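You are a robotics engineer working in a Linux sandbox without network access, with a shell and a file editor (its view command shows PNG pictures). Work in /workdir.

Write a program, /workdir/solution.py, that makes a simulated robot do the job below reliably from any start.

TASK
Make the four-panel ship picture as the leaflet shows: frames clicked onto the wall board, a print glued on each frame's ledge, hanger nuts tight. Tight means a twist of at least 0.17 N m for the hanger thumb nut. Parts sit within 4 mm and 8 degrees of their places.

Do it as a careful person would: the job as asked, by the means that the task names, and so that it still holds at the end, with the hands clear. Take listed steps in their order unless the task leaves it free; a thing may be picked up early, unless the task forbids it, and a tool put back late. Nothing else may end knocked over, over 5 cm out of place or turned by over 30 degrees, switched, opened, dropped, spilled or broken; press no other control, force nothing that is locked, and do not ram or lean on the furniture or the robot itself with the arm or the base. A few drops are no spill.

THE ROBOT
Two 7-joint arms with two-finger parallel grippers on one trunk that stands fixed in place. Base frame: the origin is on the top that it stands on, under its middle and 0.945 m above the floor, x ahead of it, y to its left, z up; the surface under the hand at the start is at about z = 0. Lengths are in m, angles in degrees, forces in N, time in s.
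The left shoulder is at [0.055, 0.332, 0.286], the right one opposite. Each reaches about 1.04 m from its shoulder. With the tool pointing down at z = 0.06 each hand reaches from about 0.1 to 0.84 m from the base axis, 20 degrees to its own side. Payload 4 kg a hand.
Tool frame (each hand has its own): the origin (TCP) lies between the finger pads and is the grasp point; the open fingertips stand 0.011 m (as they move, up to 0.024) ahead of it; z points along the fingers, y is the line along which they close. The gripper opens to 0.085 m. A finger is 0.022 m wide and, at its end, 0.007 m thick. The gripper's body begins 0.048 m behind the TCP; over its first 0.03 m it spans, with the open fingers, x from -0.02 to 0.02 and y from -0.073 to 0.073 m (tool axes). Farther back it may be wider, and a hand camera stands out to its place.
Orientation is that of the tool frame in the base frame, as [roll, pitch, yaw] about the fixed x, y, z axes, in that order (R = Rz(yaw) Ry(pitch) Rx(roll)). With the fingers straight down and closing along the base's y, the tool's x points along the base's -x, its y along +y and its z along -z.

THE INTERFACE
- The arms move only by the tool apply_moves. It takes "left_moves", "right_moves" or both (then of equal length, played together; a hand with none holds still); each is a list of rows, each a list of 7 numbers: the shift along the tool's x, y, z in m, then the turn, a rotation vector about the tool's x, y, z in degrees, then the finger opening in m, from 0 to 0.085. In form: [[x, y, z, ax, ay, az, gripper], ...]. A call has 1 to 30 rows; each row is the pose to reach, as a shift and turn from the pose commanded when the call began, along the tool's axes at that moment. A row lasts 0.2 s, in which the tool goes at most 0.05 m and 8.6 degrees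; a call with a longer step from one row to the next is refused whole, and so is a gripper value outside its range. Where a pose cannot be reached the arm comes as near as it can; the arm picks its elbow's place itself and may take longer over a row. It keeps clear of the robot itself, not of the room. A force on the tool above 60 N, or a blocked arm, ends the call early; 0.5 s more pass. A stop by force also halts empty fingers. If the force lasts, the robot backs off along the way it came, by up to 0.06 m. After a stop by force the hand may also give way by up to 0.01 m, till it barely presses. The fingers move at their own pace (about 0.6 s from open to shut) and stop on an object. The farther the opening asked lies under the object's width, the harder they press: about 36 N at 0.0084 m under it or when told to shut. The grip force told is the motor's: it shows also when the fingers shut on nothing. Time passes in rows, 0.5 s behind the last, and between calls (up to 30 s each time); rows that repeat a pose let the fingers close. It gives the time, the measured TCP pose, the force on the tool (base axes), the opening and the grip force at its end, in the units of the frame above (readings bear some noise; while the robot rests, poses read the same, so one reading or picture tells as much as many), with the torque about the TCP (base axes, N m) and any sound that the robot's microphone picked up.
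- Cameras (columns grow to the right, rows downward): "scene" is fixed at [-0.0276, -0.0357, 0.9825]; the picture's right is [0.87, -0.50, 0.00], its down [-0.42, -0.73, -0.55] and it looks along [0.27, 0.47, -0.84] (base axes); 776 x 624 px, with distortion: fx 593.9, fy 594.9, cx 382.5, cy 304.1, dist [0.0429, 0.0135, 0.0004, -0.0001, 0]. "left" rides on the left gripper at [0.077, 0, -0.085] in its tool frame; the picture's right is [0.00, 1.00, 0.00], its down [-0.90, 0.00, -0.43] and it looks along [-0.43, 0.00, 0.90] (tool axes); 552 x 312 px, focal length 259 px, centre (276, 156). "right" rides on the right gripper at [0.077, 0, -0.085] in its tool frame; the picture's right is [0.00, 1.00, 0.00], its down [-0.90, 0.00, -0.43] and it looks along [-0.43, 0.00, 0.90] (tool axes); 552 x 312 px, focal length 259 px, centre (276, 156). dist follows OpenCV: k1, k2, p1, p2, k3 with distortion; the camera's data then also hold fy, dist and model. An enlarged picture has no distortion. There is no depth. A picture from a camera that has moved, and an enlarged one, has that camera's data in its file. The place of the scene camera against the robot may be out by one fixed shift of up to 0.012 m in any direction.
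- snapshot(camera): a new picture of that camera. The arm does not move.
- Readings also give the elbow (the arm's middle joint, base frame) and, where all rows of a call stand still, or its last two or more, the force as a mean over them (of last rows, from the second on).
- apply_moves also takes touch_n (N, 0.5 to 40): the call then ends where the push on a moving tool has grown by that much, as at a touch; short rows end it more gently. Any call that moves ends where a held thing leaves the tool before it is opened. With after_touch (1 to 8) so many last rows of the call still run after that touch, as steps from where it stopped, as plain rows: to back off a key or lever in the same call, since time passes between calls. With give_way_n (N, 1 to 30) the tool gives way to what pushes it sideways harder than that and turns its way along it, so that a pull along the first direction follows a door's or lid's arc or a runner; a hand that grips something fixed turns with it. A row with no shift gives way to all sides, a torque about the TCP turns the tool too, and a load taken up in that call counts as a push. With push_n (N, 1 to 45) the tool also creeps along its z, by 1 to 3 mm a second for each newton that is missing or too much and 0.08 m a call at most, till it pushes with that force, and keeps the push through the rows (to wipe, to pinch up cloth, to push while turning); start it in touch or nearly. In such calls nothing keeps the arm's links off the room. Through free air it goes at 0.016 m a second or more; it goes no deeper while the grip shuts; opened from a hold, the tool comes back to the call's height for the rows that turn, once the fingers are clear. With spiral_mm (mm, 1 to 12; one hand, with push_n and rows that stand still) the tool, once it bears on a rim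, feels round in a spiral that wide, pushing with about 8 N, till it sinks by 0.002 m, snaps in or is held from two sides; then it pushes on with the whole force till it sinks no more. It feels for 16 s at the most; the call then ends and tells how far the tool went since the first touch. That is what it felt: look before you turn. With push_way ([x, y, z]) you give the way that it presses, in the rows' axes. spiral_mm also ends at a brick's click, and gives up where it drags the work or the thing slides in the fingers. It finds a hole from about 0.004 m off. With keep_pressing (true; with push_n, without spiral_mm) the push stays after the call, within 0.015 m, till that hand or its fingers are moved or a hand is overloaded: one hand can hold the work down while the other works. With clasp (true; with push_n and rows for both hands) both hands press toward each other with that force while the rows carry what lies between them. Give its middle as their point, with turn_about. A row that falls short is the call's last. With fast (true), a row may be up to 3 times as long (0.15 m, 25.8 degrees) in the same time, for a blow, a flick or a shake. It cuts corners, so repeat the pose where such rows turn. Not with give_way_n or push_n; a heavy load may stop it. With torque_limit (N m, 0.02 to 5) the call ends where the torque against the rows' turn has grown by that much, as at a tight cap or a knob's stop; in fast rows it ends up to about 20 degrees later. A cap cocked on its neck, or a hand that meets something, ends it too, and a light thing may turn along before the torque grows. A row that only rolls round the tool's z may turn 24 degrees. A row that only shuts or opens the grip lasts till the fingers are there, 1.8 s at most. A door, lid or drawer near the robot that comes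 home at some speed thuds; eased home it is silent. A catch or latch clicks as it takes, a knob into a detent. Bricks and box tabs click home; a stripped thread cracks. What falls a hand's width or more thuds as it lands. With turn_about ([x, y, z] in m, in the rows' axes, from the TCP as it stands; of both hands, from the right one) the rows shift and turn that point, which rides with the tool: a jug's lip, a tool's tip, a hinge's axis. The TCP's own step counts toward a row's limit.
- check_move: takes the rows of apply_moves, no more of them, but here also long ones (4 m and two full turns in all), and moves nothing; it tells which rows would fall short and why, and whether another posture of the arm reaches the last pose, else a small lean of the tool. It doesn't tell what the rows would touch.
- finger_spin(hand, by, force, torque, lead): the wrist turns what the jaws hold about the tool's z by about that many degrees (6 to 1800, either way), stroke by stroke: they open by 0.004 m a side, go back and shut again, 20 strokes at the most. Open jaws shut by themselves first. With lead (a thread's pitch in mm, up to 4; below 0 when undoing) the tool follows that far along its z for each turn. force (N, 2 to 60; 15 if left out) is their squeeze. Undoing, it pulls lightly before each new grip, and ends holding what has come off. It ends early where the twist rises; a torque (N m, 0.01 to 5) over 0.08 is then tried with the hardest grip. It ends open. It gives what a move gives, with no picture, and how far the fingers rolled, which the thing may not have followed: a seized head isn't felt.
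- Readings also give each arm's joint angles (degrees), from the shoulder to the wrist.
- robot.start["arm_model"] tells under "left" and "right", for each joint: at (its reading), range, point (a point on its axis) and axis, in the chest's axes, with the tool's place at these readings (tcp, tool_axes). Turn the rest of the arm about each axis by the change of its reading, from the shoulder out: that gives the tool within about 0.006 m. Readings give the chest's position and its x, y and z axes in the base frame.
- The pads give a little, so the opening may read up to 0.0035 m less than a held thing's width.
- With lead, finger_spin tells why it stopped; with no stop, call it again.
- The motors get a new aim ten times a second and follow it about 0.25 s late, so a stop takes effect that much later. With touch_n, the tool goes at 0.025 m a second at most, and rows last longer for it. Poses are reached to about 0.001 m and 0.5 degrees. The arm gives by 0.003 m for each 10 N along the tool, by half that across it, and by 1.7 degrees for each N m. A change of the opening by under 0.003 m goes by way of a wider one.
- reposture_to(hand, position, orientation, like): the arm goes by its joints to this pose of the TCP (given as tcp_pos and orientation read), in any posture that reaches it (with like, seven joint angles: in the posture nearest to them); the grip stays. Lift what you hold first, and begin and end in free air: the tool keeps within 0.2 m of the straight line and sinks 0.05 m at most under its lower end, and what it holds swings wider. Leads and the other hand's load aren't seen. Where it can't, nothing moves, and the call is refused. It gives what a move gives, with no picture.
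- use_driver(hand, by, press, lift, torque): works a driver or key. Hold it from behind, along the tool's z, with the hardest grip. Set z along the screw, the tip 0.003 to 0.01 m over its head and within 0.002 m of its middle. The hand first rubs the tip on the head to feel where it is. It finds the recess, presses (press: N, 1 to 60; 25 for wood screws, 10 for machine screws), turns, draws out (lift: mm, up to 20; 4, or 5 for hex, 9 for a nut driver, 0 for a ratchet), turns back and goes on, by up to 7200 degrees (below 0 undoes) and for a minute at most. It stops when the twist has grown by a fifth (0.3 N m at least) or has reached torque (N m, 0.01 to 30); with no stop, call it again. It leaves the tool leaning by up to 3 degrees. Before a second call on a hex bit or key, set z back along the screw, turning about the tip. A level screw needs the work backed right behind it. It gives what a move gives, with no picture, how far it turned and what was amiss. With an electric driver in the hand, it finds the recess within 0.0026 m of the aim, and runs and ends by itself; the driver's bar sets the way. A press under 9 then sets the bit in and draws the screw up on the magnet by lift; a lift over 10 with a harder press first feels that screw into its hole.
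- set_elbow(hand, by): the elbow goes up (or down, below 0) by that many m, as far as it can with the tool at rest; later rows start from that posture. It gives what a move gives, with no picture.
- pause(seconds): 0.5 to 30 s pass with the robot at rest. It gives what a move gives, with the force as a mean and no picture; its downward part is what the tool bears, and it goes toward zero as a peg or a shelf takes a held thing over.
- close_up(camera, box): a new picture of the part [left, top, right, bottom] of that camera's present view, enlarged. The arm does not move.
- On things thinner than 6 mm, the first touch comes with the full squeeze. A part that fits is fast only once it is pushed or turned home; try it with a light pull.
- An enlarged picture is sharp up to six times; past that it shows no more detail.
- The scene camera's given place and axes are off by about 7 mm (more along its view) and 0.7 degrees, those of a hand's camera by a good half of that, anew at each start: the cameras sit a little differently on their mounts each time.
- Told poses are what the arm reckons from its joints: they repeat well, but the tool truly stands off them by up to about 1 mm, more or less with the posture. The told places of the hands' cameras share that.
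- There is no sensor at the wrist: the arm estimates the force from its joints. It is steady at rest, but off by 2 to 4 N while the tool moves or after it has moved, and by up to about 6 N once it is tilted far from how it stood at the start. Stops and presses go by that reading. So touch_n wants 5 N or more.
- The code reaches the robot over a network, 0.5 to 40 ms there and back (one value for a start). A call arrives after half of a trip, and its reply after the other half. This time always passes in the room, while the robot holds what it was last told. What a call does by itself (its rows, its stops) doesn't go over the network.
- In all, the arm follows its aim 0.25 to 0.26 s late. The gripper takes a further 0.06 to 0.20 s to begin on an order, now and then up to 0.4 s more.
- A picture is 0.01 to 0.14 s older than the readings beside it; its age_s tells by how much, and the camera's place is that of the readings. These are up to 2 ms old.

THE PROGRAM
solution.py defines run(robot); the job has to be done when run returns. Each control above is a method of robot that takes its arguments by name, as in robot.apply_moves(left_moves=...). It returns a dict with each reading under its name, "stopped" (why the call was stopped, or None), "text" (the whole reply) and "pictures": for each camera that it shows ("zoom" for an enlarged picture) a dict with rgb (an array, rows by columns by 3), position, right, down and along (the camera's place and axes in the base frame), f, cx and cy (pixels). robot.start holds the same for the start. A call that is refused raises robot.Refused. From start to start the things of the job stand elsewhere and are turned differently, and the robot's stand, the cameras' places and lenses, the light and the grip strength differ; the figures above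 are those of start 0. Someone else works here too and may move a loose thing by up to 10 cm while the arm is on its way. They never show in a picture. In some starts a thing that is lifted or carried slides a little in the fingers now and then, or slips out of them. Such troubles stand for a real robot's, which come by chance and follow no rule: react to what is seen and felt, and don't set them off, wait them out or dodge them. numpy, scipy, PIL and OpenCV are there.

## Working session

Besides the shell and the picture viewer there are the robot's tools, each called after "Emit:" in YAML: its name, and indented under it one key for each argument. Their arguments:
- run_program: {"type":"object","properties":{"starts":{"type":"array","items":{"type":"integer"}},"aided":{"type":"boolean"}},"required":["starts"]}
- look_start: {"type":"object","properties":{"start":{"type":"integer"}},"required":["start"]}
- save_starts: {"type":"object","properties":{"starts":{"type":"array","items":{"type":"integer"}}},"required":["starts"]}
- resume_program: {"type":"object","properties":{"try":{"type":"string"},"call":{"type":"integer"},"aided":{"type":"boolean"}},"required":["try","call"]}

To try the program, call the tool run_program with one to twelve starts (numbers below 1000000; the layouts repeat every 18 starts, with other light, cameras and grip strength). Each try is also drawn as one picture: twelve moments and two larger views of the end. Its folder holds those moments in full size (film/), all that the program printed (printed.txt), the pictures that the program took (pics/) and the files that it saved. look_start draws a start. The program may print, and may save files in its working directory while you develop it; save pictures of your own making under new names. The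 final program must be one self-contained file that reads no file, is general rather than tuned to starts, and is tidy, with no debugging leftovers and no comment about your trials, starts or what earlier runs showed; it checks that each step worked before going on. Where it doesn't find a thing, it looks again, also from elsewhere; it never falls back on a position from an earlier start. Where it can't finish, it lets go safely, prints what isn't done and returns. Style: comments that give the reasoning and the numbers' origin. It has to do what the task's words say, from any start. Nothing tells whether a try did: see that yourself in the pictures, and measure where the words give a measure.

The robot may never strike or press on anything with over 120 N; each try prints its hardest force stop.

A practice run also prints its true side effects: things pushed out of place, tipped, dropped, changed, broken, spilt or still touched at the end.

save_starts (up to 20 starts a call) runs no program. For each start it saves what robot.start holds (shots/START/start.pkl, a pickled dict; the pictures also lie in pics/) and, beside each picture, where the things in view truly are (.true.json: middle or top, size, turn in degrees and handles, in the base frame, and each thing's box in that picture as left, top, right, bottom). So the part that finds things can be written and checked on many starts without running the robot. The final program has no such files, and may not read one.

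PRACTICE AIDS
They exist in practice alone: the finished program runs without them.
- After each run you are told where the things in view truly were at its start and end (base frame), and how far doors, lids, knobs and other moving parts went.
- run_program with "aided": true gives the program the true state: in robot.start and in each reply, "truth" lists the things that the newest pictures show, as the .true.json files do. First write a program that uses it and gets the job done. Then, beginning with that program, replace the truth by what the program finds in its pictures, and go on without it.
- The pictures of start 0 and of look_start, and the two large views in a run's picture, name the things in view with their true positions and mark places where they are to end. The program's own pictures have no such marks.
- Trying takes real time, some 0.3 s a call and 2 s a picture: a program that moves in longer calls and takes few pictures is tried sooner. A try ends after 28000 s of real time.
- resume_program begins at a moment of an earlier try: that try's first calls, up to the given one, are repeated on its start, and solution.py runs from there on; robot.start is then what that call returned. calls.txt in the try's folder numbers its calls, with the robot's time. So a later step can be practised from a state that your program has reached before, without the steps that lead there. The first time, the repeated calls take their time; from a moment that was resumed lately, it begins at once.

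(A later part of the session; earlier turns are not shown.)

```bash
cd /workdir; cat src/50_scout.py src/60_move.py
```

```text
# ---------------------------------------------------------------- finding things

SIGHT = shift(0.077, 0, -0.085) @ turn("y", -15.5)  # a line of sight that passes well over the fingertips
SUPPORTS = np.array([0, 0.01, 0.014, 0.018, 0.036])  # bench, hanger rest, board, print rest, frames on the board
SURE = 0.55  # share of its edges by which a thing counts as seen; wrong fits stay under a half
CLEAR = 0.7  # the same for the board, whose long edges also fit when it is shifted
# A thing that has fallen may lean on another, and a nut may stand on edge. A fit makes up for 8 degrees or so.
TILTS = {FRAME: (10, 22), PRINT: (10, 22), HANGER: (18, 36), NUT: (20, 40, 65, 90)}
PRINTS = ["rock print", "bow print", "stern print", "wave print"]  # the leaflet's row, studs on top


class Scout:
    """Keeps the room's picture of the bench true, by the hand cameras."""

    def __init__(self, room):
        self.room = room
        self.middle = 0.0  # of the job, along the bench
        self.sheet = []  # the leaflet, once it is seen: it hides things and shows pictures of others
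        self.extent = []  # where the job's things were first seen
        self.lost = []  # things that were looked for in vain
        self.tints = {arm: [] for arm in room.arms}

    def look(self, point, distance, arms=None, bearings=None, lean=0, shun=()):
        """Takes a camera to see the point from about that far, but not from the places to shun.

        Gives its arm and bearing.
        """
        bearings = range(0, 360, 30) if bearings is None else bearings
        choices = list(itertools.product((distance, 0.7 * distance + 0.11), bearings, range(-30, 31, 15)))
        sights = np.array([shift(*point) @ turn("z", b) @ turn("y", t) @ shift(z=d) for d, b, t in choices])
        line = point + np.linspace(0.3, 1, 8)[:, None, None] * (sights[:, :3, 3] - point)
        tall = [t for t in self.room.things if gap(t.pose, shift(*point)) < 0.02]
        hidden = (self.room.distance(line, tall) < 0.005).any(0) & (self.room.leaflet is not None)
        extra = [5 * (d != distance) + 0.4 * abs(t - lean) for d, _, t in choices] + 30 * hidden
        for place in shun:
            extra += 25 * (np.cos(np.radians(22)) * norm(sights[:, :3, 3] - point) * norm(place - point)
                           < (sights[:, :3, 3] - point) @ (place - point)) * (norm(place - point) < 1.5 * distance)
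        options = []
        for arm in arms or [arm for arm in self.room.arms if arm.held is None]:
            cost, joints = arm.postures((sights @ DOWN @ inverse(SIGHT))[:, None], arm.opening, skip=[arm.other])
            cost += extra + arm.other.cost_of_parking
            options.append((cost.min(), arm, joints[cost.argmin()], choices[cost.argmin()][1]))
        cost, arm, joints, bearing = min(options, key=lambda option: option[0])
        if not np.isfinite(cost):
            raise Trouble("no camera gets a view of (%.2f, %.2f)" % (point[0], point[1]))
        arm.other.park()
        arm.travel(joints)
        return arm, bearing

    def overview(self, x, y, arms=None, bearings=(90, 270)):
        """A wide view in a list, or none if the place is out of reach. Its long side runs across the bench."""
        try:
            arm, _ = self.look(np.array([x, y, 0]), 0.5, arms, bearings)
        except Trouble:
            return []
        view = arm.picture()
        self.tints[arm].append(view.bench_colour())
        arm.tint = np.median(self.tints[arm], 0)
        return [view]

    def sweep(self, x, offsets):
        return [view for offset in offsets for view in self.overview(x, self.middle + offset)]

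    def find(self, kind, views, masks, count):
        """The things of a kind that the views show most clearly, none of them in or behind the masks."""
        seen, found = [], []
        for view in views:
            for contrast, pose in view.candidates(kind, masks + self.sheet)[:count + 2]:
                _, pose, share, _ = view.locate(Thing(kind, pose), pose, 0.004, SLIDING)
                if contrast * share > 0.3:
                    seen.append((contrast * share, view, pose))
        for _, view, pose in sorted(seen, key=lambda s: -s[0]):
            same = [t for t in found if to_box(pose[:3, 3], t.pose, 1.6 * t.size) <= 0]
            if not same:
                found.append(Thing(kind, pose))
                found[-1].identify(view)
            elif gap(same[0].pose, pose) < 0.01:
                same[0].identify(view)
        return found[:count]

    def find_leaflet(self, views, board):
        """The leaflet stands behind the board. Its foot gives the distance, its sides the rest."""
        strips = [(contrast, pose) for view in views for contrast, pose in view.candidates(LEAFLET_FOOT, [board])
                  if 0.05 < pose[0, 3] - board.pose[0, 3] < 0.3 and abs(pose[1, 3] - board.pose[1, 3]) < 0.15
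                  and abs(wrap(yaw_of(pose), 180)) < 15]
        if not strips:
            return
        pose = max(strips, key=lambda strip: strip[0])[1]
        foot = flat(*pose[:3, 3] * [1, 1, 0], wrap(yaw_of(pose), 180))
        foot = foot @ shift(-0.015, carry(inverse(foot), board.pose[:3, 3])[1])
        # Few views show both sides, so all are added up: in 3 mm steps along the sheet, how much of an edge runs up it.
        along, up = np.meshgrid(np.arange(-110, 111) * 0.003, np.linspace(-0.14, 0.14, 29))
        points = carry(foot @ LEAN, np.dstack([up, along, 0 * up]))
        shown = np.array([view.shows(points) for view in views])
        bright = np.log([view.colours(points)[2] for view in views])
        # The sheet is whiter than what shows beside it.
        rise = (np.tanh(np.gradient(bright, axis=2) / 0.05) * shown).sum((0, 1)) / (shown.sum((0, 1)) + 10)
        rise = ndimage.gaussian_filter1d(rise, 1)
        foot = foot @ shift(0, along[0, 70 + (rise[:-140] - rise[140:]).argmax()])
        self.room.leaflet, self.sheet = foot, [Thing(LEAFLET, foot @ LEAN)]

    def take_stock(self, views):
        """Lists all things anew, the large ones first: the smaller are not looked for in these."""
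        things = self.find(BOARD, views, [], 1)
        if not things:
            raise Trouble("the wall board is not to be seen")
        self.find_leaflet(views, things[0])
        for kind, count in ((PRINT, 4), (FRAME, 4), (BOTTLE, 1), (HANGER, 2), (NUT, 2)):
            things += self.find(kind, views, things, count)
        things += [Thing(PRINT_REST, t.pose @ shift(z=-0.0165)) for t in things if t.kind is PRINT]
        things += self.find(HANGER_REST, views, [t for t in things if t.kind is not HANGER], 1)
        self.room.things = things

    def calibrate(self, arm):
        """Finds how the camera truly sits, from views of the large things from near and far, all round."""
        large = [t for t in self.room.things if t.kind in (BOARD, PRINT, FRAME)]
        target = min(large, key=lambda t: norm(t.pose[:3, 3] - arm.chain.foot) - 0.25 * (t.kind is BOARD))
        views, used = self.overview(*target.pose[:2, 3], [arm], None), []
        for distance, lean in ((0.3, -15), (0.2, 0), (0.26, 15), (0.2, -15)):
            fresh = [b for b in range(0, 360, 30) if all(abs(wrap(b - u)) > 50 for u in used)]
            try:
                used.append(self.look(target.pose[:3, 3], distance, [arm], fresh, lean)[1])
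                views.append(arm.picture())
            except Trouble:
                continue
        self.fit_mount(arm, views, large)
        return views[:1]

    @staticmethod
    def fit_mount(arm, views, large):
        """Unknown are the mount, off by some 5 mm and half a degree, and the things, which lie level."""
        for reach in (0.016, 0.006, 0.003):
            groups = []
            for thing in large:
                enough = 150 if thing.kind is not PRINT else 70  # points: half of its edges
                shown = [v for v in views if len(v.edges(thing.kind, thing.pose, ())[0]) > enough]
                fits = [v.match(thing.kind, thing.pose, reach) for v in shown]
                matches = [fit.matches[0] for fit in fits if fit.share > 0.65 and gap(fit.pose, thing.pose) < 1.5 * reach]
                if len(matches) > 2:
                    groups.append((thing, matches))
            if not groups:
                raise Trouble("the %s camera could not be calibrated" % arm.side)
            spread = np.array([[0.005] * 3 + [0.6] * 3] + [[0.01, 0.01, 0.0007, 0.1, 0.1, 5]] * len(groups))

            def errors(steps):
                mount, *moves = (nudge(step) for step in steps.reshape(-1, 6) * spread)
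                return np.concatenate([steps] + [match.errors(thing.pose @ move, mount)
                                                 for (thing, matches), move in zip(groups, moves) for match in matches])

            steps = least_squares(errors, np.zeros(spread.size), loss="soft_l1", ftol=1e-4).x.reshape(-1, 6) * spread
            arm.mount = nudge(steps[0])
            for (thing, _), step in zip(groups, steps[1:]):
                thing.pose = thing.pose @ nudge(step * (SLIDING > 0))

    def survey(self, scene):
        """Looks the bench over. The scene camera is aimed at the job, which tells where to begin."""
        self.middle = (scene["position"] - scene["along"] * scene["position"][2] / scene["along"][2])[1]
        views = []
        for offset in (0, -0.3, 0.3):
            views += self.overview(0.27, self.middle + offset)
            boards = self.find(BOARD, views, [], 1)
            if boards:
                self.middle = boards[0].pose[1, 3]
                break
        # The arms go no lower till the bottle is known: it alone stands high enough to be knocked.
        for x, offsets in ((0.27, (0.22, 0.44, -0.22, -0.44)), (0.38, (-0.33, 0, 0.33)), (0.16, (0.33, 0, -0.33))):
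            views += self.sweep(x, offsets)
            self.take_stock(views)
            if any(thing.kind is BOTTLE for thing in self.room.things):
                break
        for arm in sorted(self.room.arms, key=lambda arm: -np.abs(arm.joints - arm.home).max()):
            views += self.calibrate(arm)
        self.take_stock(views)
        self.extent = [thing.pose for thing in self.room.things]

    @staticmethod
    def settle(thing, matches, pose):
        """A thing that seems nearly level and at the height of a support lies on it; sight is less exact.

        It is good to 3 mm in height, but glare can double that: the support that the thing had is preferred.
        """
        off = np.abs(SUPPORTS - max(pose[2, 3] - thing.size[2] / 2, 0)) - 0.003 * (np.abs(SUPPORTS - thing.foot) < 0.001)
        if off.min() < 0.003 and tilt_of(pose) < (3.5 if thing.kind.radius > 0.05 else 6 if len(matches) > 1 else 9):
            return adjust(matches, flat(*pose[:2, 3], SUPPORTS[off.argmin()] + thing.size[2] / 2, yaw_of(pose)), SLIDING)
        return pose

    def close_view(self, thing, shun):
        arm, _ = self.look(thing.pose[:3, 3], max(0.2, 1.9 * thing.kind.radius), shun=shun)
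        return arm.picture(thing.kind, thing.pose)

    def fit(self, thing, view, pose, reach, freedom):
        """A Fit in one view; it is worth the less if other things hide more than half of the edges there."""
        fit = view.locate(thing, pose, reach, freedom, self.room.over(thing, pose))
        shown = sum(len(match.points) for match in fit.matches)
        part = min(2 * shown / max(len(view.edges(thing.kind, fit.pose, ())[0]), 1), 1)
        return fit._replace(share=fit.share * part, merit=fit.merit * part)

    @staticmethod
    def stances(thing, view, tilts, supports):
        """Poses that the thing may have where the view shows it, tilted any way, its lowest corner on a support."""
        middle, kind = thing.pose[:3, 3], thing.kind
        for tilt, support, half_turn in itertools.product(tilts, supports, (0, 180) if kind is HANGER else (0,)):
            for bearing in range(0, 360, 45) if tilt else (0,):
                pose = turn("z", bearing) @ turn("x", tilt) @ turn("z", yaw_of(thing.pose) + half_turn - bearing)
                rise = support + max(-carry(pose, kind.points)[:, 2].min(), kind.size[2] / 2) - middle[2]
                yield shift(*middle + (view.eye - middle) * rise / (view.eye - middle)[2]) @ pose

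    def cross_check(self, thing, views, pose):
        """The Fit in two views at once, where a wrong height or tilt cannot hold."""
        for reach, freedom in ((0.008, LOOSE), (0.002, LOOSE), (0.001, RESTING / 5)):
            fits = [self.fit(thing, view, pose, reach, freedom) for view in views]
            matches = [match for fit in fits for match in fit.matches]
            pose = adjust(matches, pose, LOOSE)
        return Fit(matches, pose, min(fit.share for fit in fits), sum(fit.merit for fit in fits))

    def inspect(self, thing):
        """Whether a close look finds the thing near its last place, however it lies; takes its pose if so.

        Unless it clearly lies level at the height that it had, it takes a second look from aside.
        """
        try:
            view = self.close_view(thing, thing.eyes[-2:] if thing.doubtful else ())
            thing.eyes.append(view.eye)
            level_on = [thing.foot] if thing.marks else [thing.foot, *SUPPORTS[np.abs(SUPPORTS - thing.foot) > 0.003]]
            fits = [self.fit(thing, view, pose, 0.01, RESTING) for pose in self.stances(thing, view, [0], level_on)]
            fit = best_of(fits)
            if fit.share > 0.35 and not thing.marks and (fit.share < CLEAR or abs(fit.pose - thing.pose)[2, 3] > 0.002):
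                if fit.share < 0.85 and thing.kind in TILTS:
                    leaning = self.stances(Thing(thing.kind, fit.pose), view, TILTS[thing.kind], (0.004, 0.022))
                    fits += [self.fit(thing, view, pose, 0.008, LOOSE) for pose in leaning]
                views = [view, self.close_view(Thing(thing.kind, fit.pose), [view.eye])]
                fits.sort(key=lambda fit: -fit.merit)
                fit = best_of(self.cross_check(thing, views, fit.pose) for fit in fits[:5] if fit.matches)
        except Trouble:
            return False
        if fit.share < SURE or not -0.005 < fit.pose[2, 3] - thing.size[2] / 2 < 0.06:
            return False
        thing.pose, thing.doubtful = self.settle(thing, fit.matches, fit.pose), False
        thing.identify(view, 3)
        thing.learn(view)
        return True

    def seek(self, thing):
        """Makes sure of a thing's place; one that is not there is looked for nearby, then all over.

        Tells whether it was found. If not, it keeps its last pose and counts as lost.
        """
        self.lost = [t for t in self.lost if t is not thing]
        others = [t for t in self.room.things if t is not thing]
        self.room.things, last = others + [thing], thing.pose
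        if self.inspect(thing):
            return True
        # It may have come to lie on other things; only those that look like it are masked.
        masks, tried = [t for t in others if t.kind.colour is thing.kind.colour] + self.sheet, []
        places = [(*last[:2, 3], bearings) for bearings in (None, (0, 180))]
        places += sorted(((x, self.middle + y, (90, 270)) for x in (0.36, 0.17) for y in np.linspace(-0.55, 0.55, 6)),
                         key=lambda place: gap(shift(*place[:2]), last))
        for x, y, bearings in places:
            for view in self.overview(x, y, None, bearings):
                for _, pose in view.candidates(thing.kind, masks)[:3]:
                    if sum(gap(pose, each) < 0.015 for each in tried) < 2:
                        tried.append(pose)
                        thing.pose = pose
                        if self.inspect(thing):
                            return True
                        thing.pose = last
        self.room.things = others
        self.lost.append(thing)
        return False


# ---------------------------------------------------------------- taking things and putting them down

# width is the thing's, wide the opening before, shut the one asked for: the pads press with 4 N for each
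# mm of the difference. poses are the tool's choices in the thing's frame. Only a final grip can mount it.
Grip = namedtuple("Grip", "width wide shut poses costs final")
Plan = namedtuple("Plan", "cost arm grip pose joints", defaults=(np.inf, None, None, None, None))
TILT_COST = 0.02  # for each degree squared; a plain move across the bench costs about 10
REGRIP_COST = 25


def pinch(kind, widths, tips, bearings, spots, most_tilt, final=True, cost=0):
    """Grips from above, with the fingertips that high over the thing's underside.

    Close to the arm's foot and far from it the hand has to tilt about the line that it closes along.
    Then the lower corners of its 22 mm wide fingertips take that height, and move toward the spot.
    """
    poses, costs = [], []
    for bearing, spot, tilt in itertools.product(bearings, spots, range(-most_tilt, most_tilt + 1, 12)):
        lean = np.sin(np.radians(tilt))
        poses.append(shift(0, spot, tips - kind.size[2] / 2) @ turn("z", bearing)
                     @ shift(-0.016 * lean, 0, 0.011 * abs(lean)) @ turn("y", tilt) @ shift(z=tip_ahead(widths[0])) @ DOWN)
        costs.append(cost + TILT_COST * tilt ** 2 + 200 * abs(spot) * final)
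    return Grip(*widths, np.array(poses), np.array(costs), final)


ACROSS, ALONG = (90, 270), (0, 180)
SIDE = shift(z=-0.0025) @ turn("y", 60) @ DOWN  # the bottle's body, with the wrist well over the bench
GRIPS = {
    # Frames take the hardest grip, which clicks them home; a far one is first drawn near by an end wall.
    FRAME: [pinch(FRAME, (0.073, 0.082, 0.0), 0.011, ACROSS, (0, 0.02, -0.02), 36),
            pinch(FRAME, (0.014, 0.04, 0.0), 0.004, ALONG, (0.067, -0.067), 24, False)],
    # Prints and hangers are thin: the fingertips go nearly to their undersides, or past them on the print rest.
    PRINT: [pinch(PRINT, (0.058, 0.07, 0.054), -0.007, ACROSS, (0, 0.025, -0.025), 24),
            pinch(PRINT, (0.058, 0.07, 0.054), 0.0004, ACROSS, (0, 0.025, -0.025), 36, cost=15)],
    HANGER: [pinch(HANGER, (0.022, 0.036, 0.016), 0.0004, ACROSS, (0, 0.01, -0.01), 48),
             pinch(HANGER, (0.052, 0.066, 0.046), 0.0004, ALONG, (0,), 48, False)],
    NUT: [pinch(NUT, (0.024, 0.038, 0.018), 0.003, range(15, 360, 30), (0,), 48)],
    BOTTLE: [Grip(0.038, 0.07, 0.0325, turn("z", range(0, 360, 15)) @ SIDE, np.zeros(24), True)],
}


class Mover:
    """Takes things up, carries them and puts them down, with whichever arm does it best."""

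    def __init__(self, robot):
        self.room = Room()
        self.arms = [Arm(robot, side, self.room) for side in ("left", "right")]
        self.scout = Scout(self.room)
        self.fitted = {}  # the parts that are on the board, and their poses in its frame

    def choose(self, kind, near, name=None):
        """The loose thing of that kind and name that lies nearest to a pose."""
        def loose(things, name=None):
            return [t for t in things if t.kind is kind and t not in self.fitted and name in (None, t.name)]

        lost = loose(self.scout.lost, name)
        for thing in loose(self.room.things):
            if thing.doubtful:
                self.scout.seek(thing)
        for thing in lost + [Thing(kind, shift(*near[:2, 3], kind.size[2] / 2))]:
            if not loose(self.room.things, name):
                self.scout.seek(thing)
        if not loose(self.room.things, name):
            for thing in loose(self.room.things):  # it may go by a wrong name: all are looked at afresh
                thing.doubtful, thing.marks, thing.motifs = True, [], Counter()
            raise Trouble("the %s is not to be found" % (name or kind.name))
        return min(loose(self.room.things, name), key=lambda t: gap(t.pose, near))

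    def landings(self, arm, thing, grip, pose, targets):
        """Costs, and joints over each target, for a thing that is held with the tool at that pose in its frame."""
        tools = np.asarray(targets) @ pose
        skip = self.room.under(thing, targets[0]) + list(self.fitted) + [arm.other]
        return arm.postures(np.stack([LIFT @ tools, tools, tools @ BACK], 1), grip.wide, skip=skip)

    def plan(self, thing, pose, targets, final=True, arms=None):
        """The cheapest way to take the thing from that pose to one of the targets."""
        options, best = [], Plan()
        for arm, grip in itertools.product(arms or self.arms, GRIPS[thing.kind]):
            if grip.final or not final:
                tools, under = pose @ grip.poses, self.room.under(thing, pose)
                costs, joints = arm.postures(np.stack([tools @ BACK, tools, LIFT @ tools], 1), grip.wide,
                                             skip=under + [arm.other])
                costs += grip.costs + arm.other.cost_of_parking
                tips = fingertips(tools, grip.wide, grip.width)
                room = [tips[..., 2]] + [to_box(tips, t.pose, t.size) for t in under if t is not thing]
                costs[np.min(room, (0, 2)) < -0.0015] = np.inf
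                options += [Plan(cost, arm, grip, *rest) for cost, *rest in zip(costs, grip.poses, joints)]
        for option in sorted(options, key=lambda option: option.cost):
            if option.cost >= best.cost:
                break
            cost = option.cost + self.landings(option.arm, thing, option.grip, option.pose, targets)[0].min()
            best = option._replace(cost=cost) if cost < best.cost else best
        return best

    def spots(self, thing, *near):
        """Free places on the bench, each with the poses that the thing can have there; nearest first.

        They lie among the job's things, since nothing is known of the bench beyond them.
        """
        others = [t for t in self.room.things if t is not thing]
        hull = cv2.convexHull(np.float32([pose[:2, 3] for pose in self.scout.extent]))
        corners = np.c_[thing.kind.loops[0][0], np.zeros(len(thing.kind.loops[0][0]))]
        outline = np.vstack([corners + part * (np.roll(corners, 1, 0) - corners) for part in np.arange(0, 1, 0.2)])
        turns = turn("z", range(0, max(thing.kind.period, 30), 30))
        places = [shift(x, self.scout.middle + y, thing.size[2] / 2)
                  for x in np.arange(0, 0.6, 0.02) for y in np.arange(-0.6, 0.6, 0.02)]
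        spots = []
        for place in sorted(places, key=lambda place: sum(gap(place, pose) for pose in near)):
            # A hand points straight down from 0.24 to 0.73 from its arm's foot.
            reach = min(gap(place, shift(*arm.chain.foot)) for arm in self.arms)
            if (0.26 < reach < 0.68 and cv2.pointPolygonTest(hull, tuple(place[:2, 3]), False) > 0
                    and all(gap(place, spot[0]) > 0.08 for spot in spots) and len(spots) < 10):
                points = np.array([carry(place @ each, np.vstack([outline, outline / 2])) for each in turns])
                free = np.min([to_box(points, t.pose, t.size) for t in others] + [self.room.distance(points, [thing])], (0, 2))
                if free.max() > 0.025:
                    spots.append(place @ turns[free > 0.02])
        return spots

    def reach_for(self, thing, plan):
        """Brings the open fingers round the thing as planned, after two looks on the way down."""
        arm, matches = plan.arm, []
        if not np.isfinite(plan.cost):
            raise Trouble("the %s is out of reach" % thing.name)
        thing.doubtful = True
        arm.other.park()
        arm.grip(plan.grip.wide)
        arm.travel(plan.joints)
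        for back, reach in ((BACK, 0.01), (shift(z=-0.03), 0.002))[:1 if thing.kind is BOTTLE else 2]:
            arm.line(thing.pose @ plan.pose @ back)
            view = arm.picture(thing.kind, thing.pose)
            found, pose, share, _ = view.locate(thing, thing.pose, reach, RESTING, self.room.over(thing, thing.pose))
            if share < SURE or gap(pose, thing.pose) > 0.015:
                raise Trouble("the %s is not where it was" % thing.name)
            matches += found
            thing.pose = Scout.settle(thing, matches, adjust(matches, pose, LOOSE))
            thing.learn(view)
        if arm.creep(thing.pose @ plan.pose) > 0.002:
            raise Trouble("the fingers met something by the %s" % thing.name)

    def pick(self, thing, plan):
        arm, grip = plan.arm, plan.grip
        self.reach_for(thing, plan)
        arm.grip(grip.shut)
        if not arm.holds(grip):
            raise Trouble("the %s is not between the fingers" % thing.name)
        self.room.things.remove(thing)
        arm.held, arm.hold, thing.pose = thing, grip, inverse(arm.pose) @ thing.pose
        thing.pose[1, 3] = inverse(plan.pose)[1, 3]  # the fingers centre it
        arm.lift()
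        return arm

    def carry_to(self, arm, targets):
        """Takes the held thing over the handiest of the targets; gives the number of that one."""
        costs, joints = self.landings(arm, arm.held, arm.hold, inverse(arm.held.pose), targets)
        if not np.isfinite(costs.min()):
            raise Trouble("the %s cannot be brought to its place in this grip" % arm.held.name)
        arm.travel(joints[costs.argmin()])
        return costs.argmin()

    def release(self, arm, opening):
        thing, arm.held = arm.held, None
        thing.pose = arm.pose @ thing.pose
        self.room.things.append(thing)
        arm.grip(opening)

    def set_down(self, arm, targets):
        target = targets[self.carry_to(arm, targets)]
        tool = target @ inverse(arm.held.pose)
        arm.creep(shift(z=-0.02) @ tool)
        thing = arm.held
        self.release(arm, arm.hold.wide)
        thing.pose, thing.doubtful = target, False
        arm.back_off()

    def fetch(self, thing, targets):
        """Gets the thing into a hand that can bring it to a target, by way of a free spot if that is handier."""
        plan = self.plan(thing, thing.pose, targets)
        for spot in self.spots(thing, thing.pose, targets[0]) if plan.cost > 2 * REGRIP_COST else ():
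            onward = np.array([self.plan(thing, pose, targets).cost for pose in spot])
            spot = spot[onward < min(onward.min() + 10, REGRIP_COST * 2)]
            first = self.plan(thing, thing.pose, spot, False) if len(spot) else Plan()
            if first.cost + onward.min() < plan.cost:
                self.set_down(self.pick(thing, first), spot)
                plan = self.plan(thing, thing.pose, targets)
                break
        return self.pick(thing, plan)
```

```bash
cd /workdir; cat src/40_vision.py; cat dev/dbg.py dev/dbg2.py; cat dev/l.sh dev/s.sh dev/v.sh
```

```text
# ---------------------------------------------------------------- reading pictures

def nudge(step):
    """Pose of a shift and a rotation vector, six numbers."""
    return pose_of(step[:3], cv2.Rodrigues(np.radians(step[3:]))[0])


# How far a fit may be expected to change a pose: shifts along and turns about the thing's own axes.
SLIDING = np.array([0.01, 0.01, 0, 0, 0, 10])
RESTING = np.array([0.01, 0.01, 0.001, 2, 2, 10])  # the camera's own error is allowed for
LOOSE = np.array([0.01, 0.01, 0.01, 10, 10, 10])


def finger_boxes(tool, opening):
    """Boxes (pose, size) round the pads and their links, with 3 mm to spare."""
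    half, tip = opening / 2, tip_ahead(opening)
    return [(tool @ shift(0, side * y, z), size) for side in (1, -1) for y, z, size in (
        (half + 0.005, tip - 0.025, (0.028, 0.015, 0.056)), (half + 0.022, tip - 0.065, (0.04, 0.055, 0.06)))]


class Match:
    """Points on a thing's edges, and the lines in one picture that they were found on."""

    def __init__(self, view, points, weights, pixels, across, scale):
        self.view, self.points, self.weights, self.pixels, self.across = view, points, weights, pixels, across
        self.scale = scale  # pixels a metre

    def misses(self, pose, mount=None):
        return ((self.view.pixels(carry(pose, self.points), mount) - self.pixels) * self.across).sum(1)

    def errors(self, pose, mount=None):
        """Weighted misses, less what is let off.

        The arm's own error shifts a whole picture by some 0.3 mm, and by as much a thing seems to swell or
        shrink, as the light picks out the one or the other edge of its chamfers.
        """
        errors = self.misses(pose, mount) * self.weights
        slopes = np.c_[self.across, np.ones(len(errors))] * self.weights[:, None] * 0.0003 * self.scale
        slip = np.linalg.solve(slopes.T @ slopes + np.eye(3), slopes.T @ errors)
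        return np.r_[errors - slopes @ slip, slip]


# share is that of the thing's edges that were found at the pose; merit also weighs how strong they are.
Fit = namedtuple("Fit", "matches pose share merit", defaults=([], None, 0.0, 0.0))


def best_of(fits):
    return max(fits, key=lambda fit: fit.merit, default=Fit())


def adjust(matches, pose, freedom):
    """The pose near the given one that fits the matches best."""
    def errors(step):
        moved = pose @ nudge(step * freedom)
        return np.concatenate([step] + [m.errors(moved) for m in matches])

    return pose @ nudge(least_squares(errors, np.zeros(6), method="lm").x * freedom)


class View:
    """A picture of a hand camera."""

    def __init__(self, picture, arm):
        self.rgb = picture["rgb"].astype(np.float32)
        axes = Rotation.from_matrix(np.column_stack([picture[k] for k in ("right", "down", "along")]))
        self.told = pose_of(picture["position"], axes.as_matrix())
        self.focal, self.centre = picture["f"], np.array([picture["cx"], picture["cy"]]) - 0.5
        self.arm, self.tool = arm, self.told @ inverse(CAMERA)
        self.fingers = finger_boxes(self.tool, arm.opening)
        self.load = [] if arm.held is None else [(self.tool @ arm.held.pose, arm.held.size + 0.006)]

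    @property
    def eye(self):
        return (self.told @ self.arm.mount)[:3, 3]

    def pixels(self, points, mount=None):
        seen = carry(inverse(self.told @ (self.arm.mount if mount is None else mount)), points)
        return self.centre + self.focal * seen[..., :2] / np.maximum(seen[..., 2:], 1e-3)

    def sample(self, image, pixels):
        pixels = pixels.astype(np.float32)
        return cv2.remap(image, pixels[..., 0], pixels[..., 1], cv2.INTER_LINEAR, borderMode=cv2.BORDER_REPLICATE)

    def shows(self, points, things=()):
        """Whether points are in the picture, and hidden neither by the hand nor by the things."""
        pixels = self.pixels(points)
        shown = ((pixels > 2) & (pixels < np.array(self.rgb.shape[1::-1]) - 3)).all(-1)
        for pose, size in self.fingers + self.load + [(t.pose, t.size - 0.001) for t in things]:
            eye = carry(inverse(pose), self.eye)
            way = carry(inverse(pose), points) - eye + 1e-9
            a, b = ((side * np.array(size) / 2 - eye) / way for side in (-1, 1))
            shown &= np.maximum(np.minimum(a, b).max(-1), 0) > np.minimum(np.maximum(a, b).min(-1), 1)
        return shown

    def colours(self, points):
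        """Red - green, green - blue and brightness at points, all against the bench's colour."""
        rgb = (self.sample(self.rgb, self.pixels(points)) + 4) / self.arm.tint
        bright = rgb.mean(-1)
        return (rgb[..., 0] - rgb[..., 1]) / bright, (rgb[..., 1] - rgb[..., 2]) / bright, bright

    def plan(self, z, step, things=()):
        """A level grid of points over the bench, and which of them show something else than the things."""
        x, y = np.meshgrid(np.arange(-0.08, 0.66, step), self.eye[1] + np.arange(-0.4, 0.4, step))
        points = np.dstack([x, y, np.full(x.shape, z)])
        return points, self.shows(self.eye + (points - self.eye) * self.eye[2] / (self.eye[2] - z), things)

    def bench_colour(self):
        """The commonest hue at the bench's height is the bench's own."""
        points, shown = self.plan(0, 0.008)
        rgb = self.sample(self.rgb, self.pixels(points))[shown] + 4
        hue = np.diff(np.log(rgb))
        count = (norm(hue[:, None] - hue[None, ::11]) < 0.03).sum(0)
        return np.median(rgb[norm(hue - hue[::11][count.argmax()]) < 0.04], 0)

    def candidates(self, kind, things):
        """(contrast, pose) wherever a patch of the kind's shape and colour stands out, best first."""
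        step = np.clip(kind.radius / 20, 0.0016, 0.005)
        points, shown = self.plan(kind.rests_at + kind.loops[0][1], step, things)
        rating = kind.colour(*self.colours(points))
        rating = np.where(shown, rating, np.median(rating[shown])).astype(np.float32)
        half = int((kind.radius + 0.012) / step) + 1
        rating = cv2.copyMakeBorder(rating, *[half] * 4, cv2.BORDER_CONSTANT, value=float(np.median(rating)))
        yaws = np.arange(0, kind.period, np.clip(np.degrees(1.2 * step / kind.radius), 1.5, 15))
        contrast = []
        for yaw in yaws:
            patch, around = np.zeros((2, 2 * half + 1, 2 * half + 1), np.uint8)
            for i, (corners, _, _) in sorted(enumerate(kind.loops), key=lambda l: -np.ptp(l[1][0])):
                outline = np.int32((corners @ turn("z", yaw)[:2, :2].T / step + half) * 16)
                cv2.fillPoly(patch, [outline], int(i == 0), shift=4)
            around = cv2.dilate(patch, np.ones((3, 3)), iterations=int(0.008 / step) + 1) - patch
            contrast.append(cv2.matchTemplate(rating, np.float32(patch / patch.sum() - around / around.sum()), cv2.TM_CCORR))
        best = np.max(contrast, 0)
        peaks = np.argwhere((best == ndimage.maximum_filter(best, int(kind.size[:2].min() / step))) & (best > 0.3))
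        return sorted(((best[i, j], flat(*points[i, j, :2], kind.rests_at + kind.size[2] / 2,
                                         yaws[np.argmax([c[i, j] for c in contrast])]))
                       for i, j in peaks), key=lambda c: -c[0])

    def edges(self, kind, pose, things):
        """Points, directions and worth of the thing's edges that show, in its own frame."""
        edges = kind.edges(carry(inverse(pose), self.eye), self.focal)
        shown = self.shows(carry(pose, edges[0]), things)
        return [each[shown] for each in edges]

    def profiles(self, kind, pose, reach, things):
        """Samples across the thing's visible edges, as far as reach to each side.

        Gives the edge points as a Match, the offsets in pixels and the contrast at each of them.
        """
        points, tangents, worth = self.edges(kind, pose, things)
        if len(points) < 12:
            raise Trouble("the %s is not in sight" % kind.name)
        pixels = self.pixels(carry(pose, points))
        along = self.pixels(carry(pose, points + 1e-4 * tangents)) - pixels
        across = along[:, ::-1] * [1, -1] / norm(along)[:, None]
        scale = self.focal / np.median(norm(carry(pose, points) - self.eye))
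        step = max(reach * scale / 15, 0.25)
        blur = max(min(step, kind.blur * scale), 0.8)
        fine = int(np.ceil(step / blur))  # samples a step; the strongest around a step stands for it
        offsets = np.arange(-15 * fine, 15 * fine + 1) * step / fine
        colours = self.sample(cv2.GaussianBlur(self.rgb, (0, 0), blur),
                              pixels[:, None] + offsets[:, None] * across[:, None])
        colours = ndimage.gaussian_filter1d(colours, 0.5 / step, axis=1, mode="nearest") if step < 1 else colours
        contrast = norm(np.gradient(colours, step / fine / blur, axis=1)) / (colours.mean((1, 2))[:, None] + 40)
        contrast = ndimage.maximum_filter1d(contrast, int(1.5 * fine) | 1, axis=1)
        return Match(self, points, worth, pixels, across, scale), offsets[::fine], contrast[:, ::fine]

    def search(self, kind, pose, reach, freedom, things, plane, rivals):
        """Tries all shifts and turns within reach, which does not get caught on single wrong edges.

        It runs along the first two rows of plane, in the thing's frame, and about the third. Gives the
        best pose, and up to so many rivals: a frame's rim and ledge also fit fairly well on one another.
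        """
        sight, deep = carry(inverse(pose), self.eye), plane is None and freedom[2] > RESTING[2]
        axes = np.eye(3) if plane is None else plane
        steps = np.c_[np.vstack([axes[:2], 0 * UP, 3 * sight / norm(sight)]),
                      np.outer([0, 0, np.degrees(1 / kind.radius), 0], axes[2])] * (freedom > 0) * reach / 9
        grid = np.array(list(itertools.product(range(-9, 10), range(-9, 10), range(-5, 6),
                                               range(-3, 4) if deep else [0])), np.float32)
        match, offsets, contrast = self.profiles(kind, pose, 1.5 * reach, things)
        few = np.arange(0, len(contrast), len(contrast) // 150 + 1)
        slopes = np.float32([match.misses(pose @ nudge(s))[few] for s in steps] / (offsets[1] - offsets[0]))
        index = np.clip(np.rint(grid @ slopes).astype(np.int32) + 15, 0, 30)
        score = np.tanh(contrast / 0.08)[few, index] @ np.sqrt(match.weights[few]) * (1 - 0.002 * norm(grid))
        poses, enough = [], 0.88 * score.max()
        while len(poses) < rivals + 1 and score.max() >= enough:
            best = grid[score.argmax()]
            poses.append(pose @ nudge(best @ steps))
            score[norm((grid - best)[:, :2] @ steps[:2, :3]) < max(0.003, reach / 3)] = -1
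        if reach / 3 < max(0.001, 1.5 / match.scale):
            return poses
        return [self.search(kind, pose, reach / 3, freedom, things, plane, 0)[0] for pose in poses]

    def refine(self, kind, pose, freedom, things):
        """Each point goes to the clearest edge close by, and outliers count less and less."""
        for reach in (0.004, 0.002, 0.001, 0.0005):
            match, offsets, contrast = self.profiles(kind, pose, reach, things)
            left, middle, right = contrast[:, :-2], contrast[:, 1:-1], contrast[:, 2:]
            clear = np.tanh(middle / 0.07) * (middle > left) * (middle >= right)
            near = 1 / (1 + (4 * offsets[1:-1] / offsets[-1]) ** 2)
            at = np.arange(len(clear)), (clear * near).argmax(1)
            bend = np.minimum(left - 2 * middle + right, -1e-9)[at]
            found = offsets[1:-1][at[1]] + (offsets[1] - offsets[0]) * np.clip((left - right)[at] / bend / 2, -1, 1)
            match.pixels = match.pixels + found[:, None] * match.across
            # Neighbouring points err together: a picture counts as 30 of them, each good to half a pixel.
            worth = match.weights
            match.weights = worth * clear[at] * near[at[1]] * 2 * np.sqrt(30 / max(worth.sum(), 60))
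            pose = adjust([match], pose, freedom)
        good = (np.abs(match.misses(pose)) < offsets[-1] / 3) & (clear[at] > 0) & (middle[at] > kind.faintest)
        # Short edges tell as much as long ones: a point counts the less, the more others run the same way.
        worth = worth / ((match.across @ match.across.T) ** 2 @ worth + 0.05 * worth.sum())
        return Fit([match], pose, *np.average([good, good * np.tanh(middle[at] / 0.15)], 1, worth))

    def match(self, kind, pose, reach, freedom=LOOSE, things=(), plane=None):
        """The Fit of a thing's edges, within reach of where the pose has them."""
        freedom = freedom * [1, 1, 1, 1, 1, kind is not BOTTLE]  # its turn does not show
        guesses = self.search(kind, pose, reach, freedom, things, plane, 2 * (kind.blur < 0.001))
        return best_of(self.refine(kind, guess, freedom, things) for guess in guesses)

    @cached_property
    def features(self):
        """Pixels that can be told again in other pictures, and their looks."""
        grey = cv2.cvtColor(np.uint8(255 * (self.rgb / 255) ** 0.6), cv2.COLOR_RGB2GRAY)  # the prints are dark
        keys, looks = cv2.SIFT_create(contrastThreshold=0.015, enable_precise_upscale=True).detectAndCompute(grey, None)
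        return np.array([key.pt for key in keys]), looks

    def marks(self, pose):
        """The features on the print that lies there, as points in its own frame, and their looks."""
        pixels, looks = self.features
        camera = inverse(pose) @ self.told @ self.arm.mount
        rays = np.c_[pixels - self.centre, np.full(len(pixels), self.focal)] @ camera[:3, :3].T
        points = camera[:3, 3] + rays * (PRINT.size[2] / 2 - camera[2, 3]) / rays[:, 2:]
        on_it = (np.abs(points[:, :2]) < PRINT.size[:2] / 2 - 0.003).all(1) & self.shows(carry(pose, points))
        return points[on_it], looks[on_it]

    def trace(self, marks):
        """Finds a print by the marks of its picture, however it lies. Gives the match and the pose."""
        pixels, looks = self.features
        pairs = [(points[best.queryIdx], pixels[best.trainIdx]) for points, known in marks if len(points)
                 for best, second in cv2.BFMatcher().knnMatch(known, looks, 2) if best.distance < 0.8 * second.distance]
        if len(pairs) < 10:
            raise Trouble("the print's picture does not show")
        points, pixels = (np.array(each) for each in zip(*pairs))
        agree = cv2.findHomography(points[:, :2], pixels, cv2.RANSAC, 2.5, maxIters=10000)[1].ravel() > 0
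        points, pixels = points[agree], pixels[agree]
        if len(np.unique(np.rint(pixels / 4), axis=0)) < 8:
            raise Trouble("too little of the print's picture shows")
        _, axis, place = cv2.solvePnP(points, (pixels - self.centre) / self.focal, np.eye(3), None, flags=cv2.SOLVEPNP_SQPNP)
        pose = self.told @ self.arm.mount @ pose_of(place.ravel(), cv2.Rodrigues(axis)[0])
        # A point is as good as two edges that cross; like these, all of them count as 30.
        match = Match(self, points.repeat(2, 0), np.full(2 * len(points), np.sqrt(30 / max(len(points), 30))),
                      pixels.repeat(2, 0), np.tile(np.eye(2), (len(points), 1)), self.focal / norm(place.ravel()))
        if np.abs(match.misses(pose)).mean() > 1.5:
            raise Trouble("the print's marks do not agree")
        return match, pose

    def locate(self, thing, pose, reach, freedom=LOOSE, things=(), plane=None):
        """Like match, but a print whose picture is known is found by that, and what is out of sight fits nothing."""
        try:
            if not thing.marks:
                return self.match(thing.kind, pose, reach, freedom, things, plane)
            marks, pose = self.trace(thing.marks)
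            matches = [marks] + self.match(thing.kind, pose, 0.001, LOOSE / 10, things).matches
            return Fit(matches, adjust(matches, pose, LOOSE), 1.0, 1.0)
        except Trouble:
            return Fit(pose=pose)

    def motif(self, pose):
        """Which print lies there, and its pose with y to the sky, which is smoother and darker than the sea."""
        x, y = np.meshgrid(np.linspace(-0.025, 0.025, 13), np.linspace(-0.06, 0.06, 30))
        red, yellow, bright = self.colours(carry(pose, np.dstack([x, y, np.full(x.shape, 0.0025)])))
        red, blue = red * bright, -yellow * bright  # glare adds white, which leaves these as they are
        surf = np.abs(np.diff(bright, 2, axis=0)) * bright[1:-1]
        if surf[:10].mean() < surf[-10:].mean():
            pose, blue = pose @ turn("z", 180), blue[::-1]
        # The ship covers 34 % of the stern print and 12 % of the bow print. The middle of the wave print
        # is as blue as its sky, that of the rock print a third as blue.
        sky = np.median(blue[19:])
        ship, grey = (red > 0.3 * sky).mean(), np.median(blue[10:17]) < 0.7 * sky
        return ("stern" if ship > 0.22 else "bow" if ship > 0.05 else "rock" if grey else "wave") + " print", pose

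    def dabs(self, pose):
        """How many white dabs show on the long ledges of the frame that lies there."""
        x, y = np.meshgrid((-0.0265, 0.0265), np.arange(-0.066, 0.066, 0.001))
        points = carry(pose, np.dstack([x, y, np.full(x.shape, 0.008)]))
        bright = self.colours(points)[2]
        white = (bright - ndimage.grey_opening(bright, (16, 1)) > 0.25) & self.shows(points)
        return ndimage.label(ndimage.binary_opening(white, np.ones((4, 1))), [[0, 1, 0]] * 3)[1]

# ================= development only
import builtins, time, pickle, json, os
_log=None
def log(*a):
    global _log
    if _log is None: _log=open('log.txt','w')
    builtins.print(*a,file=_log,flush=True)
np.set_printoptions(precision=4,suppress=True,linewidth=200)
class Spy:
    def __init__(s,robot): s.r=robot; s.start=robot.start; s.Refused=robot.Refused; s.n=0; s.last=robot.start; s.truth=robot.start.get('truth'); s.t0=time.time(); s.alltruth={}
    def __getattr__(s,name):
        f=getattr(s.r,name)
        def g(**kw):
            t=time.time()
            if s.n>globals().get('MAXCALLS',9999): raise Enough()
            try: r=f(**kw)
            except s.Refused as e: log('   REFUSED',name,str(e)[:200]); raise
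            s.n+=1; s.last=r
            if r.get('truth'):
                s.truth=r['truth']
                for u in s.truth: s.alltruth[u['name'],tuple(np.round(u['centre'][:2],2))]=u
            if name in('snapshot','close_up'): log(f'  #{s.n} {name} {kw.get("camera")}'); return r
            h=kw.get('hand') or ('right' if 'right_moves' in kw else 'left')
            o={k:v for k,v in kw.items() if k not in('hand','position','orientation','like','left_moves','right_moves')}
            rows=kw.get(h+'_moves'); what=f'{len(rows)}r{np.round(np.array(rows[-1])*[1e3,1e3,1e3,1,1,1,1e3],1).tolist()}' if rows else ''
            if 'like' in kw: what='dq=%.0f'%np.abs(np.array(kw['like'])-r[h+'_joint angles']).max()
            extra=[l[:260] for l in r['text'].split('\n') if l and not l.startswith(('left_','right_','chest','time_s','left joints allow','right joints allow'))]
            log(f"  #{s.n} {h[0]} t={r['time_s']:.0f} {name[:6]} {what} {o or ''} p={np.round(np.array(r[h+'_tcp_pos'])*1e3,1).tolist()} f={r[h+'_ft_force']} w={r[h+'_gripper_width']*1e3:.1f} gf={r[h+'_grip_force']} tz={r[h+'_ft_torque'][2]} q={np.round(r[h+'_joint angles']).astype(int).tolist()} {extra or ''}")
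            return r
        return g
def truths(robot,name): return [t for t in robot.truth if name in t['name']]
def tr(robot,name): log('   TRUTH',[(t['name'],t['centre'],t.get('yaw'),t.get('tilt')) for t in truths(robot,name)])
def tpose(t): return flat(*t['centre'],t['yaw'])
def resumed(robot,s):
    if 'arm_model' not in robot.start:
        st=pickle.load(open(f'/workdir/shots/{s}/start.pkl','rb'))
        robot.start={**robot.pause(seconds=.5),'arm_model':st['arm_model'],'truth':robot.start.get('truth')}
def keep(arm,pic,tag):
    arm.robot.k=getattr(arm.robot,'__dict__').get('k',0)+1
    d={k:v for k,v in pic.items() if k!='rgb'}; d['png']=cv2.imencode('.png',pic['rgb'])[1]
    pickle.dump(dict(pic=d,tool=arm.pose,opening=arm.opening,side=arm.side,truth=arm.robot.truth,tag=tag),open('k%03d_%s.pkl'%(arm.robot.k,tag),'wb'))

_picture=Arm.picture; _vn=[0]
def _pic(self,kind=None,pose=None):
    v=_picture(self,kind,pose)
    if not hasattr(v,'n'):
        r=self.robot.last; p=list(r['pictures'].values())[0]; v.n=self.robot.n
        d={k:x for k,x in p.items() if k!='rgb'}; d['png']=cv2.imencode('.png',p['rgb'])[1]
        pickle.dump(dict(pic=d,tool=self.pose,opening=self.opening,side=self.side,truth=r.get('truth'),tag='v',mount=self.mount,tint=self.tint,kind=kind and kind.name,pose=pose),open('k%04d_v.pkl'%v.n,'wb'))
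    return v
Arm.picture=_pic

# ---- job debugging: logs, state for resuming
import traceback
RESUME=None
class Enough(BaseException): pass
MAXCALLS=1300; MAXPRINT=14; _np=[0]
def print(*a):
    log('PRINT',*a); _np[0]+=1
    if _np[0]>MAXPRINT: raise Enough()
    if sys.exc_info()[0] not in(None,Trouble): log(traceback.format_exc())
KINDS=dict(BOARD=BOARD,FRAME=FRAME,PRINT=PRINT,HANGER=HANGER,NUT=NUT,BOTTLE=BOTTLE,HANGER_REST=HANGER_REST,PRINT_REST=PRINT_REST,LEAFLET=LEAFLET)
class Pk(pickle.Pickler):
    def persistent_id(s,o):
        if isinstance(o,Kind): return next((k for k,v in KINDS.items() if v is o),None) or ('framed',[float(l[0][:,0].mean()) for l in o.loops[9:]])
        if isinstance(o,Spy): return 'robot'
        if isinstance(o,type) and o.__name__ in('Job','Arm','Room','Scout','Thing','Chain','Grip') and o is globals()[o.__name__]: return o.__name__
class Un(pickle.Unpickler):
    def persistent_load(s,k): return framed(k[1]) if type(k) is tuple else s.robot if k=='robot' else KINDS.get(k) or globals()[k]
import sys,types
def _reg():
    m=sys.modules.setdefault(Job.__module__,types.ModuleType(Job.__module__))
    for k in('Job','Arm','Room','Scout','Thing','Chain','Grip'): setattr(m,k,globals()[k])
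def nearest(robot,name,p):
    c=[u for u in robot.truth or [] if 'size' in u and name.split()[-1] in u['name'] and ('rest' in u['name'])==('rest' in name) and ('print' not in name or u['name']==name)]
    return min(c,key=lambda u:norm(np.array(u['centre'])-p[:3,3]),default=None)
_match=View.match
def _m(self,kind,pose,reach,*a,**k):
    r=_match(self,kind,pose,reach,*a,**k); f=sys._getframe(1).f_code.co_name
    if f=='locate': f=sys._getframe(2).f_code.co_name
    if f not in('find','calibrate','fit_mount','<listcomp>','find_leaflet','fit') or f=='<listcomp>' and sys._getframe(2).f_code.co_name!='fit_mount':
        d=inverse(pose)@r[1]; s=f'    ~{f} {kind.name} n={len(r[0][0].points)} share={r[2]:.2f}/{r[3]:.2f} d={np.round(d[:3,3]*1e3,1).tolist()} r={np.round(rotvec_of(d),1).tolist()}'
        u=nearest(self.arm.robot,kind.name if kind is not PRINT else ' print',r[1]) if kind is not PRINT else min([u for u in self.arm.robot.truth or [] if u['name'].endswith(' print')],key=lambda u:norm(np.array(u['centre'])-r[1][:3,3]),default=None)
        if u: s+=f" | vs truth {np.round((r[1][:3,3]-u['centre'])*1e3,1).tolist()} yaw {wrap(yaw_of(r[1])-u['yaw'],kind.period):.1f} tilt {tilt_of(r[1]):.0f}/{u['tilt']}"
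        log(s)
    return r
View.match=_m
_tu=Arm.true_up
def _t(self,pose):
    e=lambda: (np.round((self.pose-pose)[:3,3]*1e3,1).tolist(),np.round(rotvec_of(inverse(pose)@self.pose),1).tolist())
    a=e(); _tu(self,pose); log('    ~true_up',a,'->',e())
Arm.true_up=_t
_pick=Mover.pick
def _p(self,thing,plan):
    if plan.arm: log(f'    ~pick {thing.name} at {np.round(thing.pose[:3,3],3).tolist()} {plan.arm.side} cost {plan.cost:.0f} tilt {180-tilt_of(plan.pose):.0f} final {plan.grip.final}')
    return _pick(self,thing,plan)
Mover.pick=_p
_feel=Job.feel
def _f(self,*a):
    r=_feel(self,*a); log('    ~feel high %.1f'%(r[1]*1e3)); return r
Job.feel=_f
def report(job):
    robot=job.arms[0].robot; robot.snapshot(camera='scene'); b=[u for u in robot.truth or [] if u['name']=='wall board']
    if not b: return
    B=inverse(flat(*b[0]['centre'][:2],0,b[0]['yaw']))
    log('    ~on board:',[(u['name'].split()[-2][:5],*np.round(carry(B,u['centre'])*1e3).astype(int).tolist(),round(wrap(u['yaw']-b[0]['yaw'])),u['tilt']) for u in robot.truth if 'tilt' in u and u is not b[0] and (np.abs(carry(B,u['centre'])[:2])<[.185,.11]).all()])
_ins=Scout.inspect
def _i(self,thing):
    p=thing.pose; r=_ins(self,thing); rb=self.room.arms[0].robot; s=f'    ~inspect {thing.name} from {np.round(p[:3,3]*1e3).astype(int).tolist()} {r}'
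    u=nearest(rb,thing.name,thing.pose)
    if u: s+=f" | vs truth {np.round((thing.pose[:3,3]-u['centre'])*1e3,1).tolist()} yaw {wrap(yaw_of(thing.pose)-u['yaw'],thing.kind.period):.1f} tilt {tilt_of(thing.pose):.0f}/{u['tilt']}"
    log(s); return r
Scout.inspect=_i
_seek=Scout.seek; _miss=[0]
def _sk(self,thing):
    log('    ~seek',thing.name,np.round(thing.pose[:3,3],3).tolist()); r=_seek(self,thing)
    if not r:
        log('PRINT (lost %s)'%thing.name); _miss[0]+=1
        if _miss[0]>2: raise Enough()
    return r
Scout.seek=_sk
def run(robot):
  try:
    _reg(); spy=Spy(robot)
    if RESUME:
        u=Un(open(RESUME,'rb')); u.robot=spy; job,i,spy.n,start=u.load(); spy.start=start
    else: job,i=Job(spy),0
    steps=job.steps()
    while i<len(steps):
        Pk(open('state%02d_call%d.pkl'%(i,spy.n),'wb')).dump((job,i,spy.n,spy.start))
        log('STEP',i,steps[i][0],'call',spy.n,'t',round(spy.last.get('time_s',0)))
        if 'SKIP' in globals() and i in SKIP: i+=1; continue
        if 'HOOK' in globals() and HOOK(job,i): return
        if not job.attempt(*steps[i]): log('FAILED'); break
        if i==0:
            for t in job.room.things:
                if t.kind is not PRINT_REST and spy.alltruth: log('    ~'+cmp(spy,t))
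            json.dump([u for u in spy.alltruth.values() if 'yaw' in u],open('truth.json','w'))
        i+=1
    job.attempt('clear',job.clear_hands); report(job); log('END',i,len(steps))
  except Enough: log('ENOUGH')
  except Exception: log(traceback.format_exc())
def cmp(robot,t):
    c=[u for u in robot.alltruth.values() if 'size' in u and (t.name.split()[-1] in u['name'])and('rest' in u['name'])==('rest' in t.name) and (t.kind is not PRINT or u['name']==t.name)]
    if not c: return f'{t.name} ? {t.pose[:3,3]}'
    u=min(c,key=lambda u:norm(np.array(u['centre'][:2])-t.pose[:2,3]))
    return f"{t.name}: d={np.round((t.pose[:3,3]-u['centre'])*1e3,1).tolist()} yaw {wrap(yaw_of(t.pose)-u['yaw'],360 if t.kind is PRINT else t.kind.period):.1f} tilt {tilt_of(t.pose):.0f}/{u['tilt']}"
#!/bin/bash
# l.sh run from to [width]: log between call numbers, terse
d=$(ls -d /workdir/runs/$1* | head -1); awk -v a=$2 -v b=$3 '/^  #/{n=substr($1,2)+0} n>=a&&n<=b' $d/log.txt | grep -av "snapshot\|close_up\|~fit" | sed "s/ q=\[[^]]*\]//; s/'head pan,tilt: \[[^]]*\]',* *//; s/ \[\]$//; s/[\"']stopped in row [0-9]* ([a-z]* hand): the force on the tool changed by as much.*/TOUCH/; s/stopped in row/row/; s/apply_ //; s/-0\.0,/0,/g; s/ 0\.0,/ 0,/g; s/\[0\.0,/[0,/; s/{'touch_n': \([0-9]*\)}/T\1/; s/'push_way': \[[^]]*\]//; s/ tz=[-0-9.]*//; s/; the commanded pose.*//; s/, /,/g" | grep -av "repost dq=[0-9]* *p=.*gf=[0-9.]* *$" | uniq | cut -c1-${4:-170}
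#!/bin/bash
# s.sh run-prefix : short summary of each start
for d in /workdir/runs/$1*; do echo "== $(basename $d) $(grep '^STEP' $d/log.txt | tail -1) | $(tail -1 $d/log.txt | cut -c1-100)"; grep -a "^PRINT\|^FAILED\|Error\|REFUSED\|on board\|thud\|crack" $d/log.txt | cut -c1-${2:-420}; done
#!/bin/bash
# v.sh run from to [width] : log between STEP from and STEP to, tidied
d=$(ls -d /workdir/runs/$1* | head -1); awk -v a=$2 -v b=$3 '/^STEP/{on=($2>=a&&$2<=b)} on' $d/log.txt | grep -v "repost dq=[0-9]* *p.*\] $\|snapshot\|close_up" | sed "s/ q=\[[^]]*\]//; s/[\"']stopped in row [0-9]* ([a-z]* hand): the force on the tool changed by as much.*/TOUCH/; s/stopped in row/row/; s/apply_ //; s/-0\.0,/0,/g; s/ 0\.0,/ 0,/g; s/\[0\.0,/[0,/; s/{'touch_n': \([0-9]*\)}/T\1/; s/, /,/g" | cut -c1-${4:-200}
```

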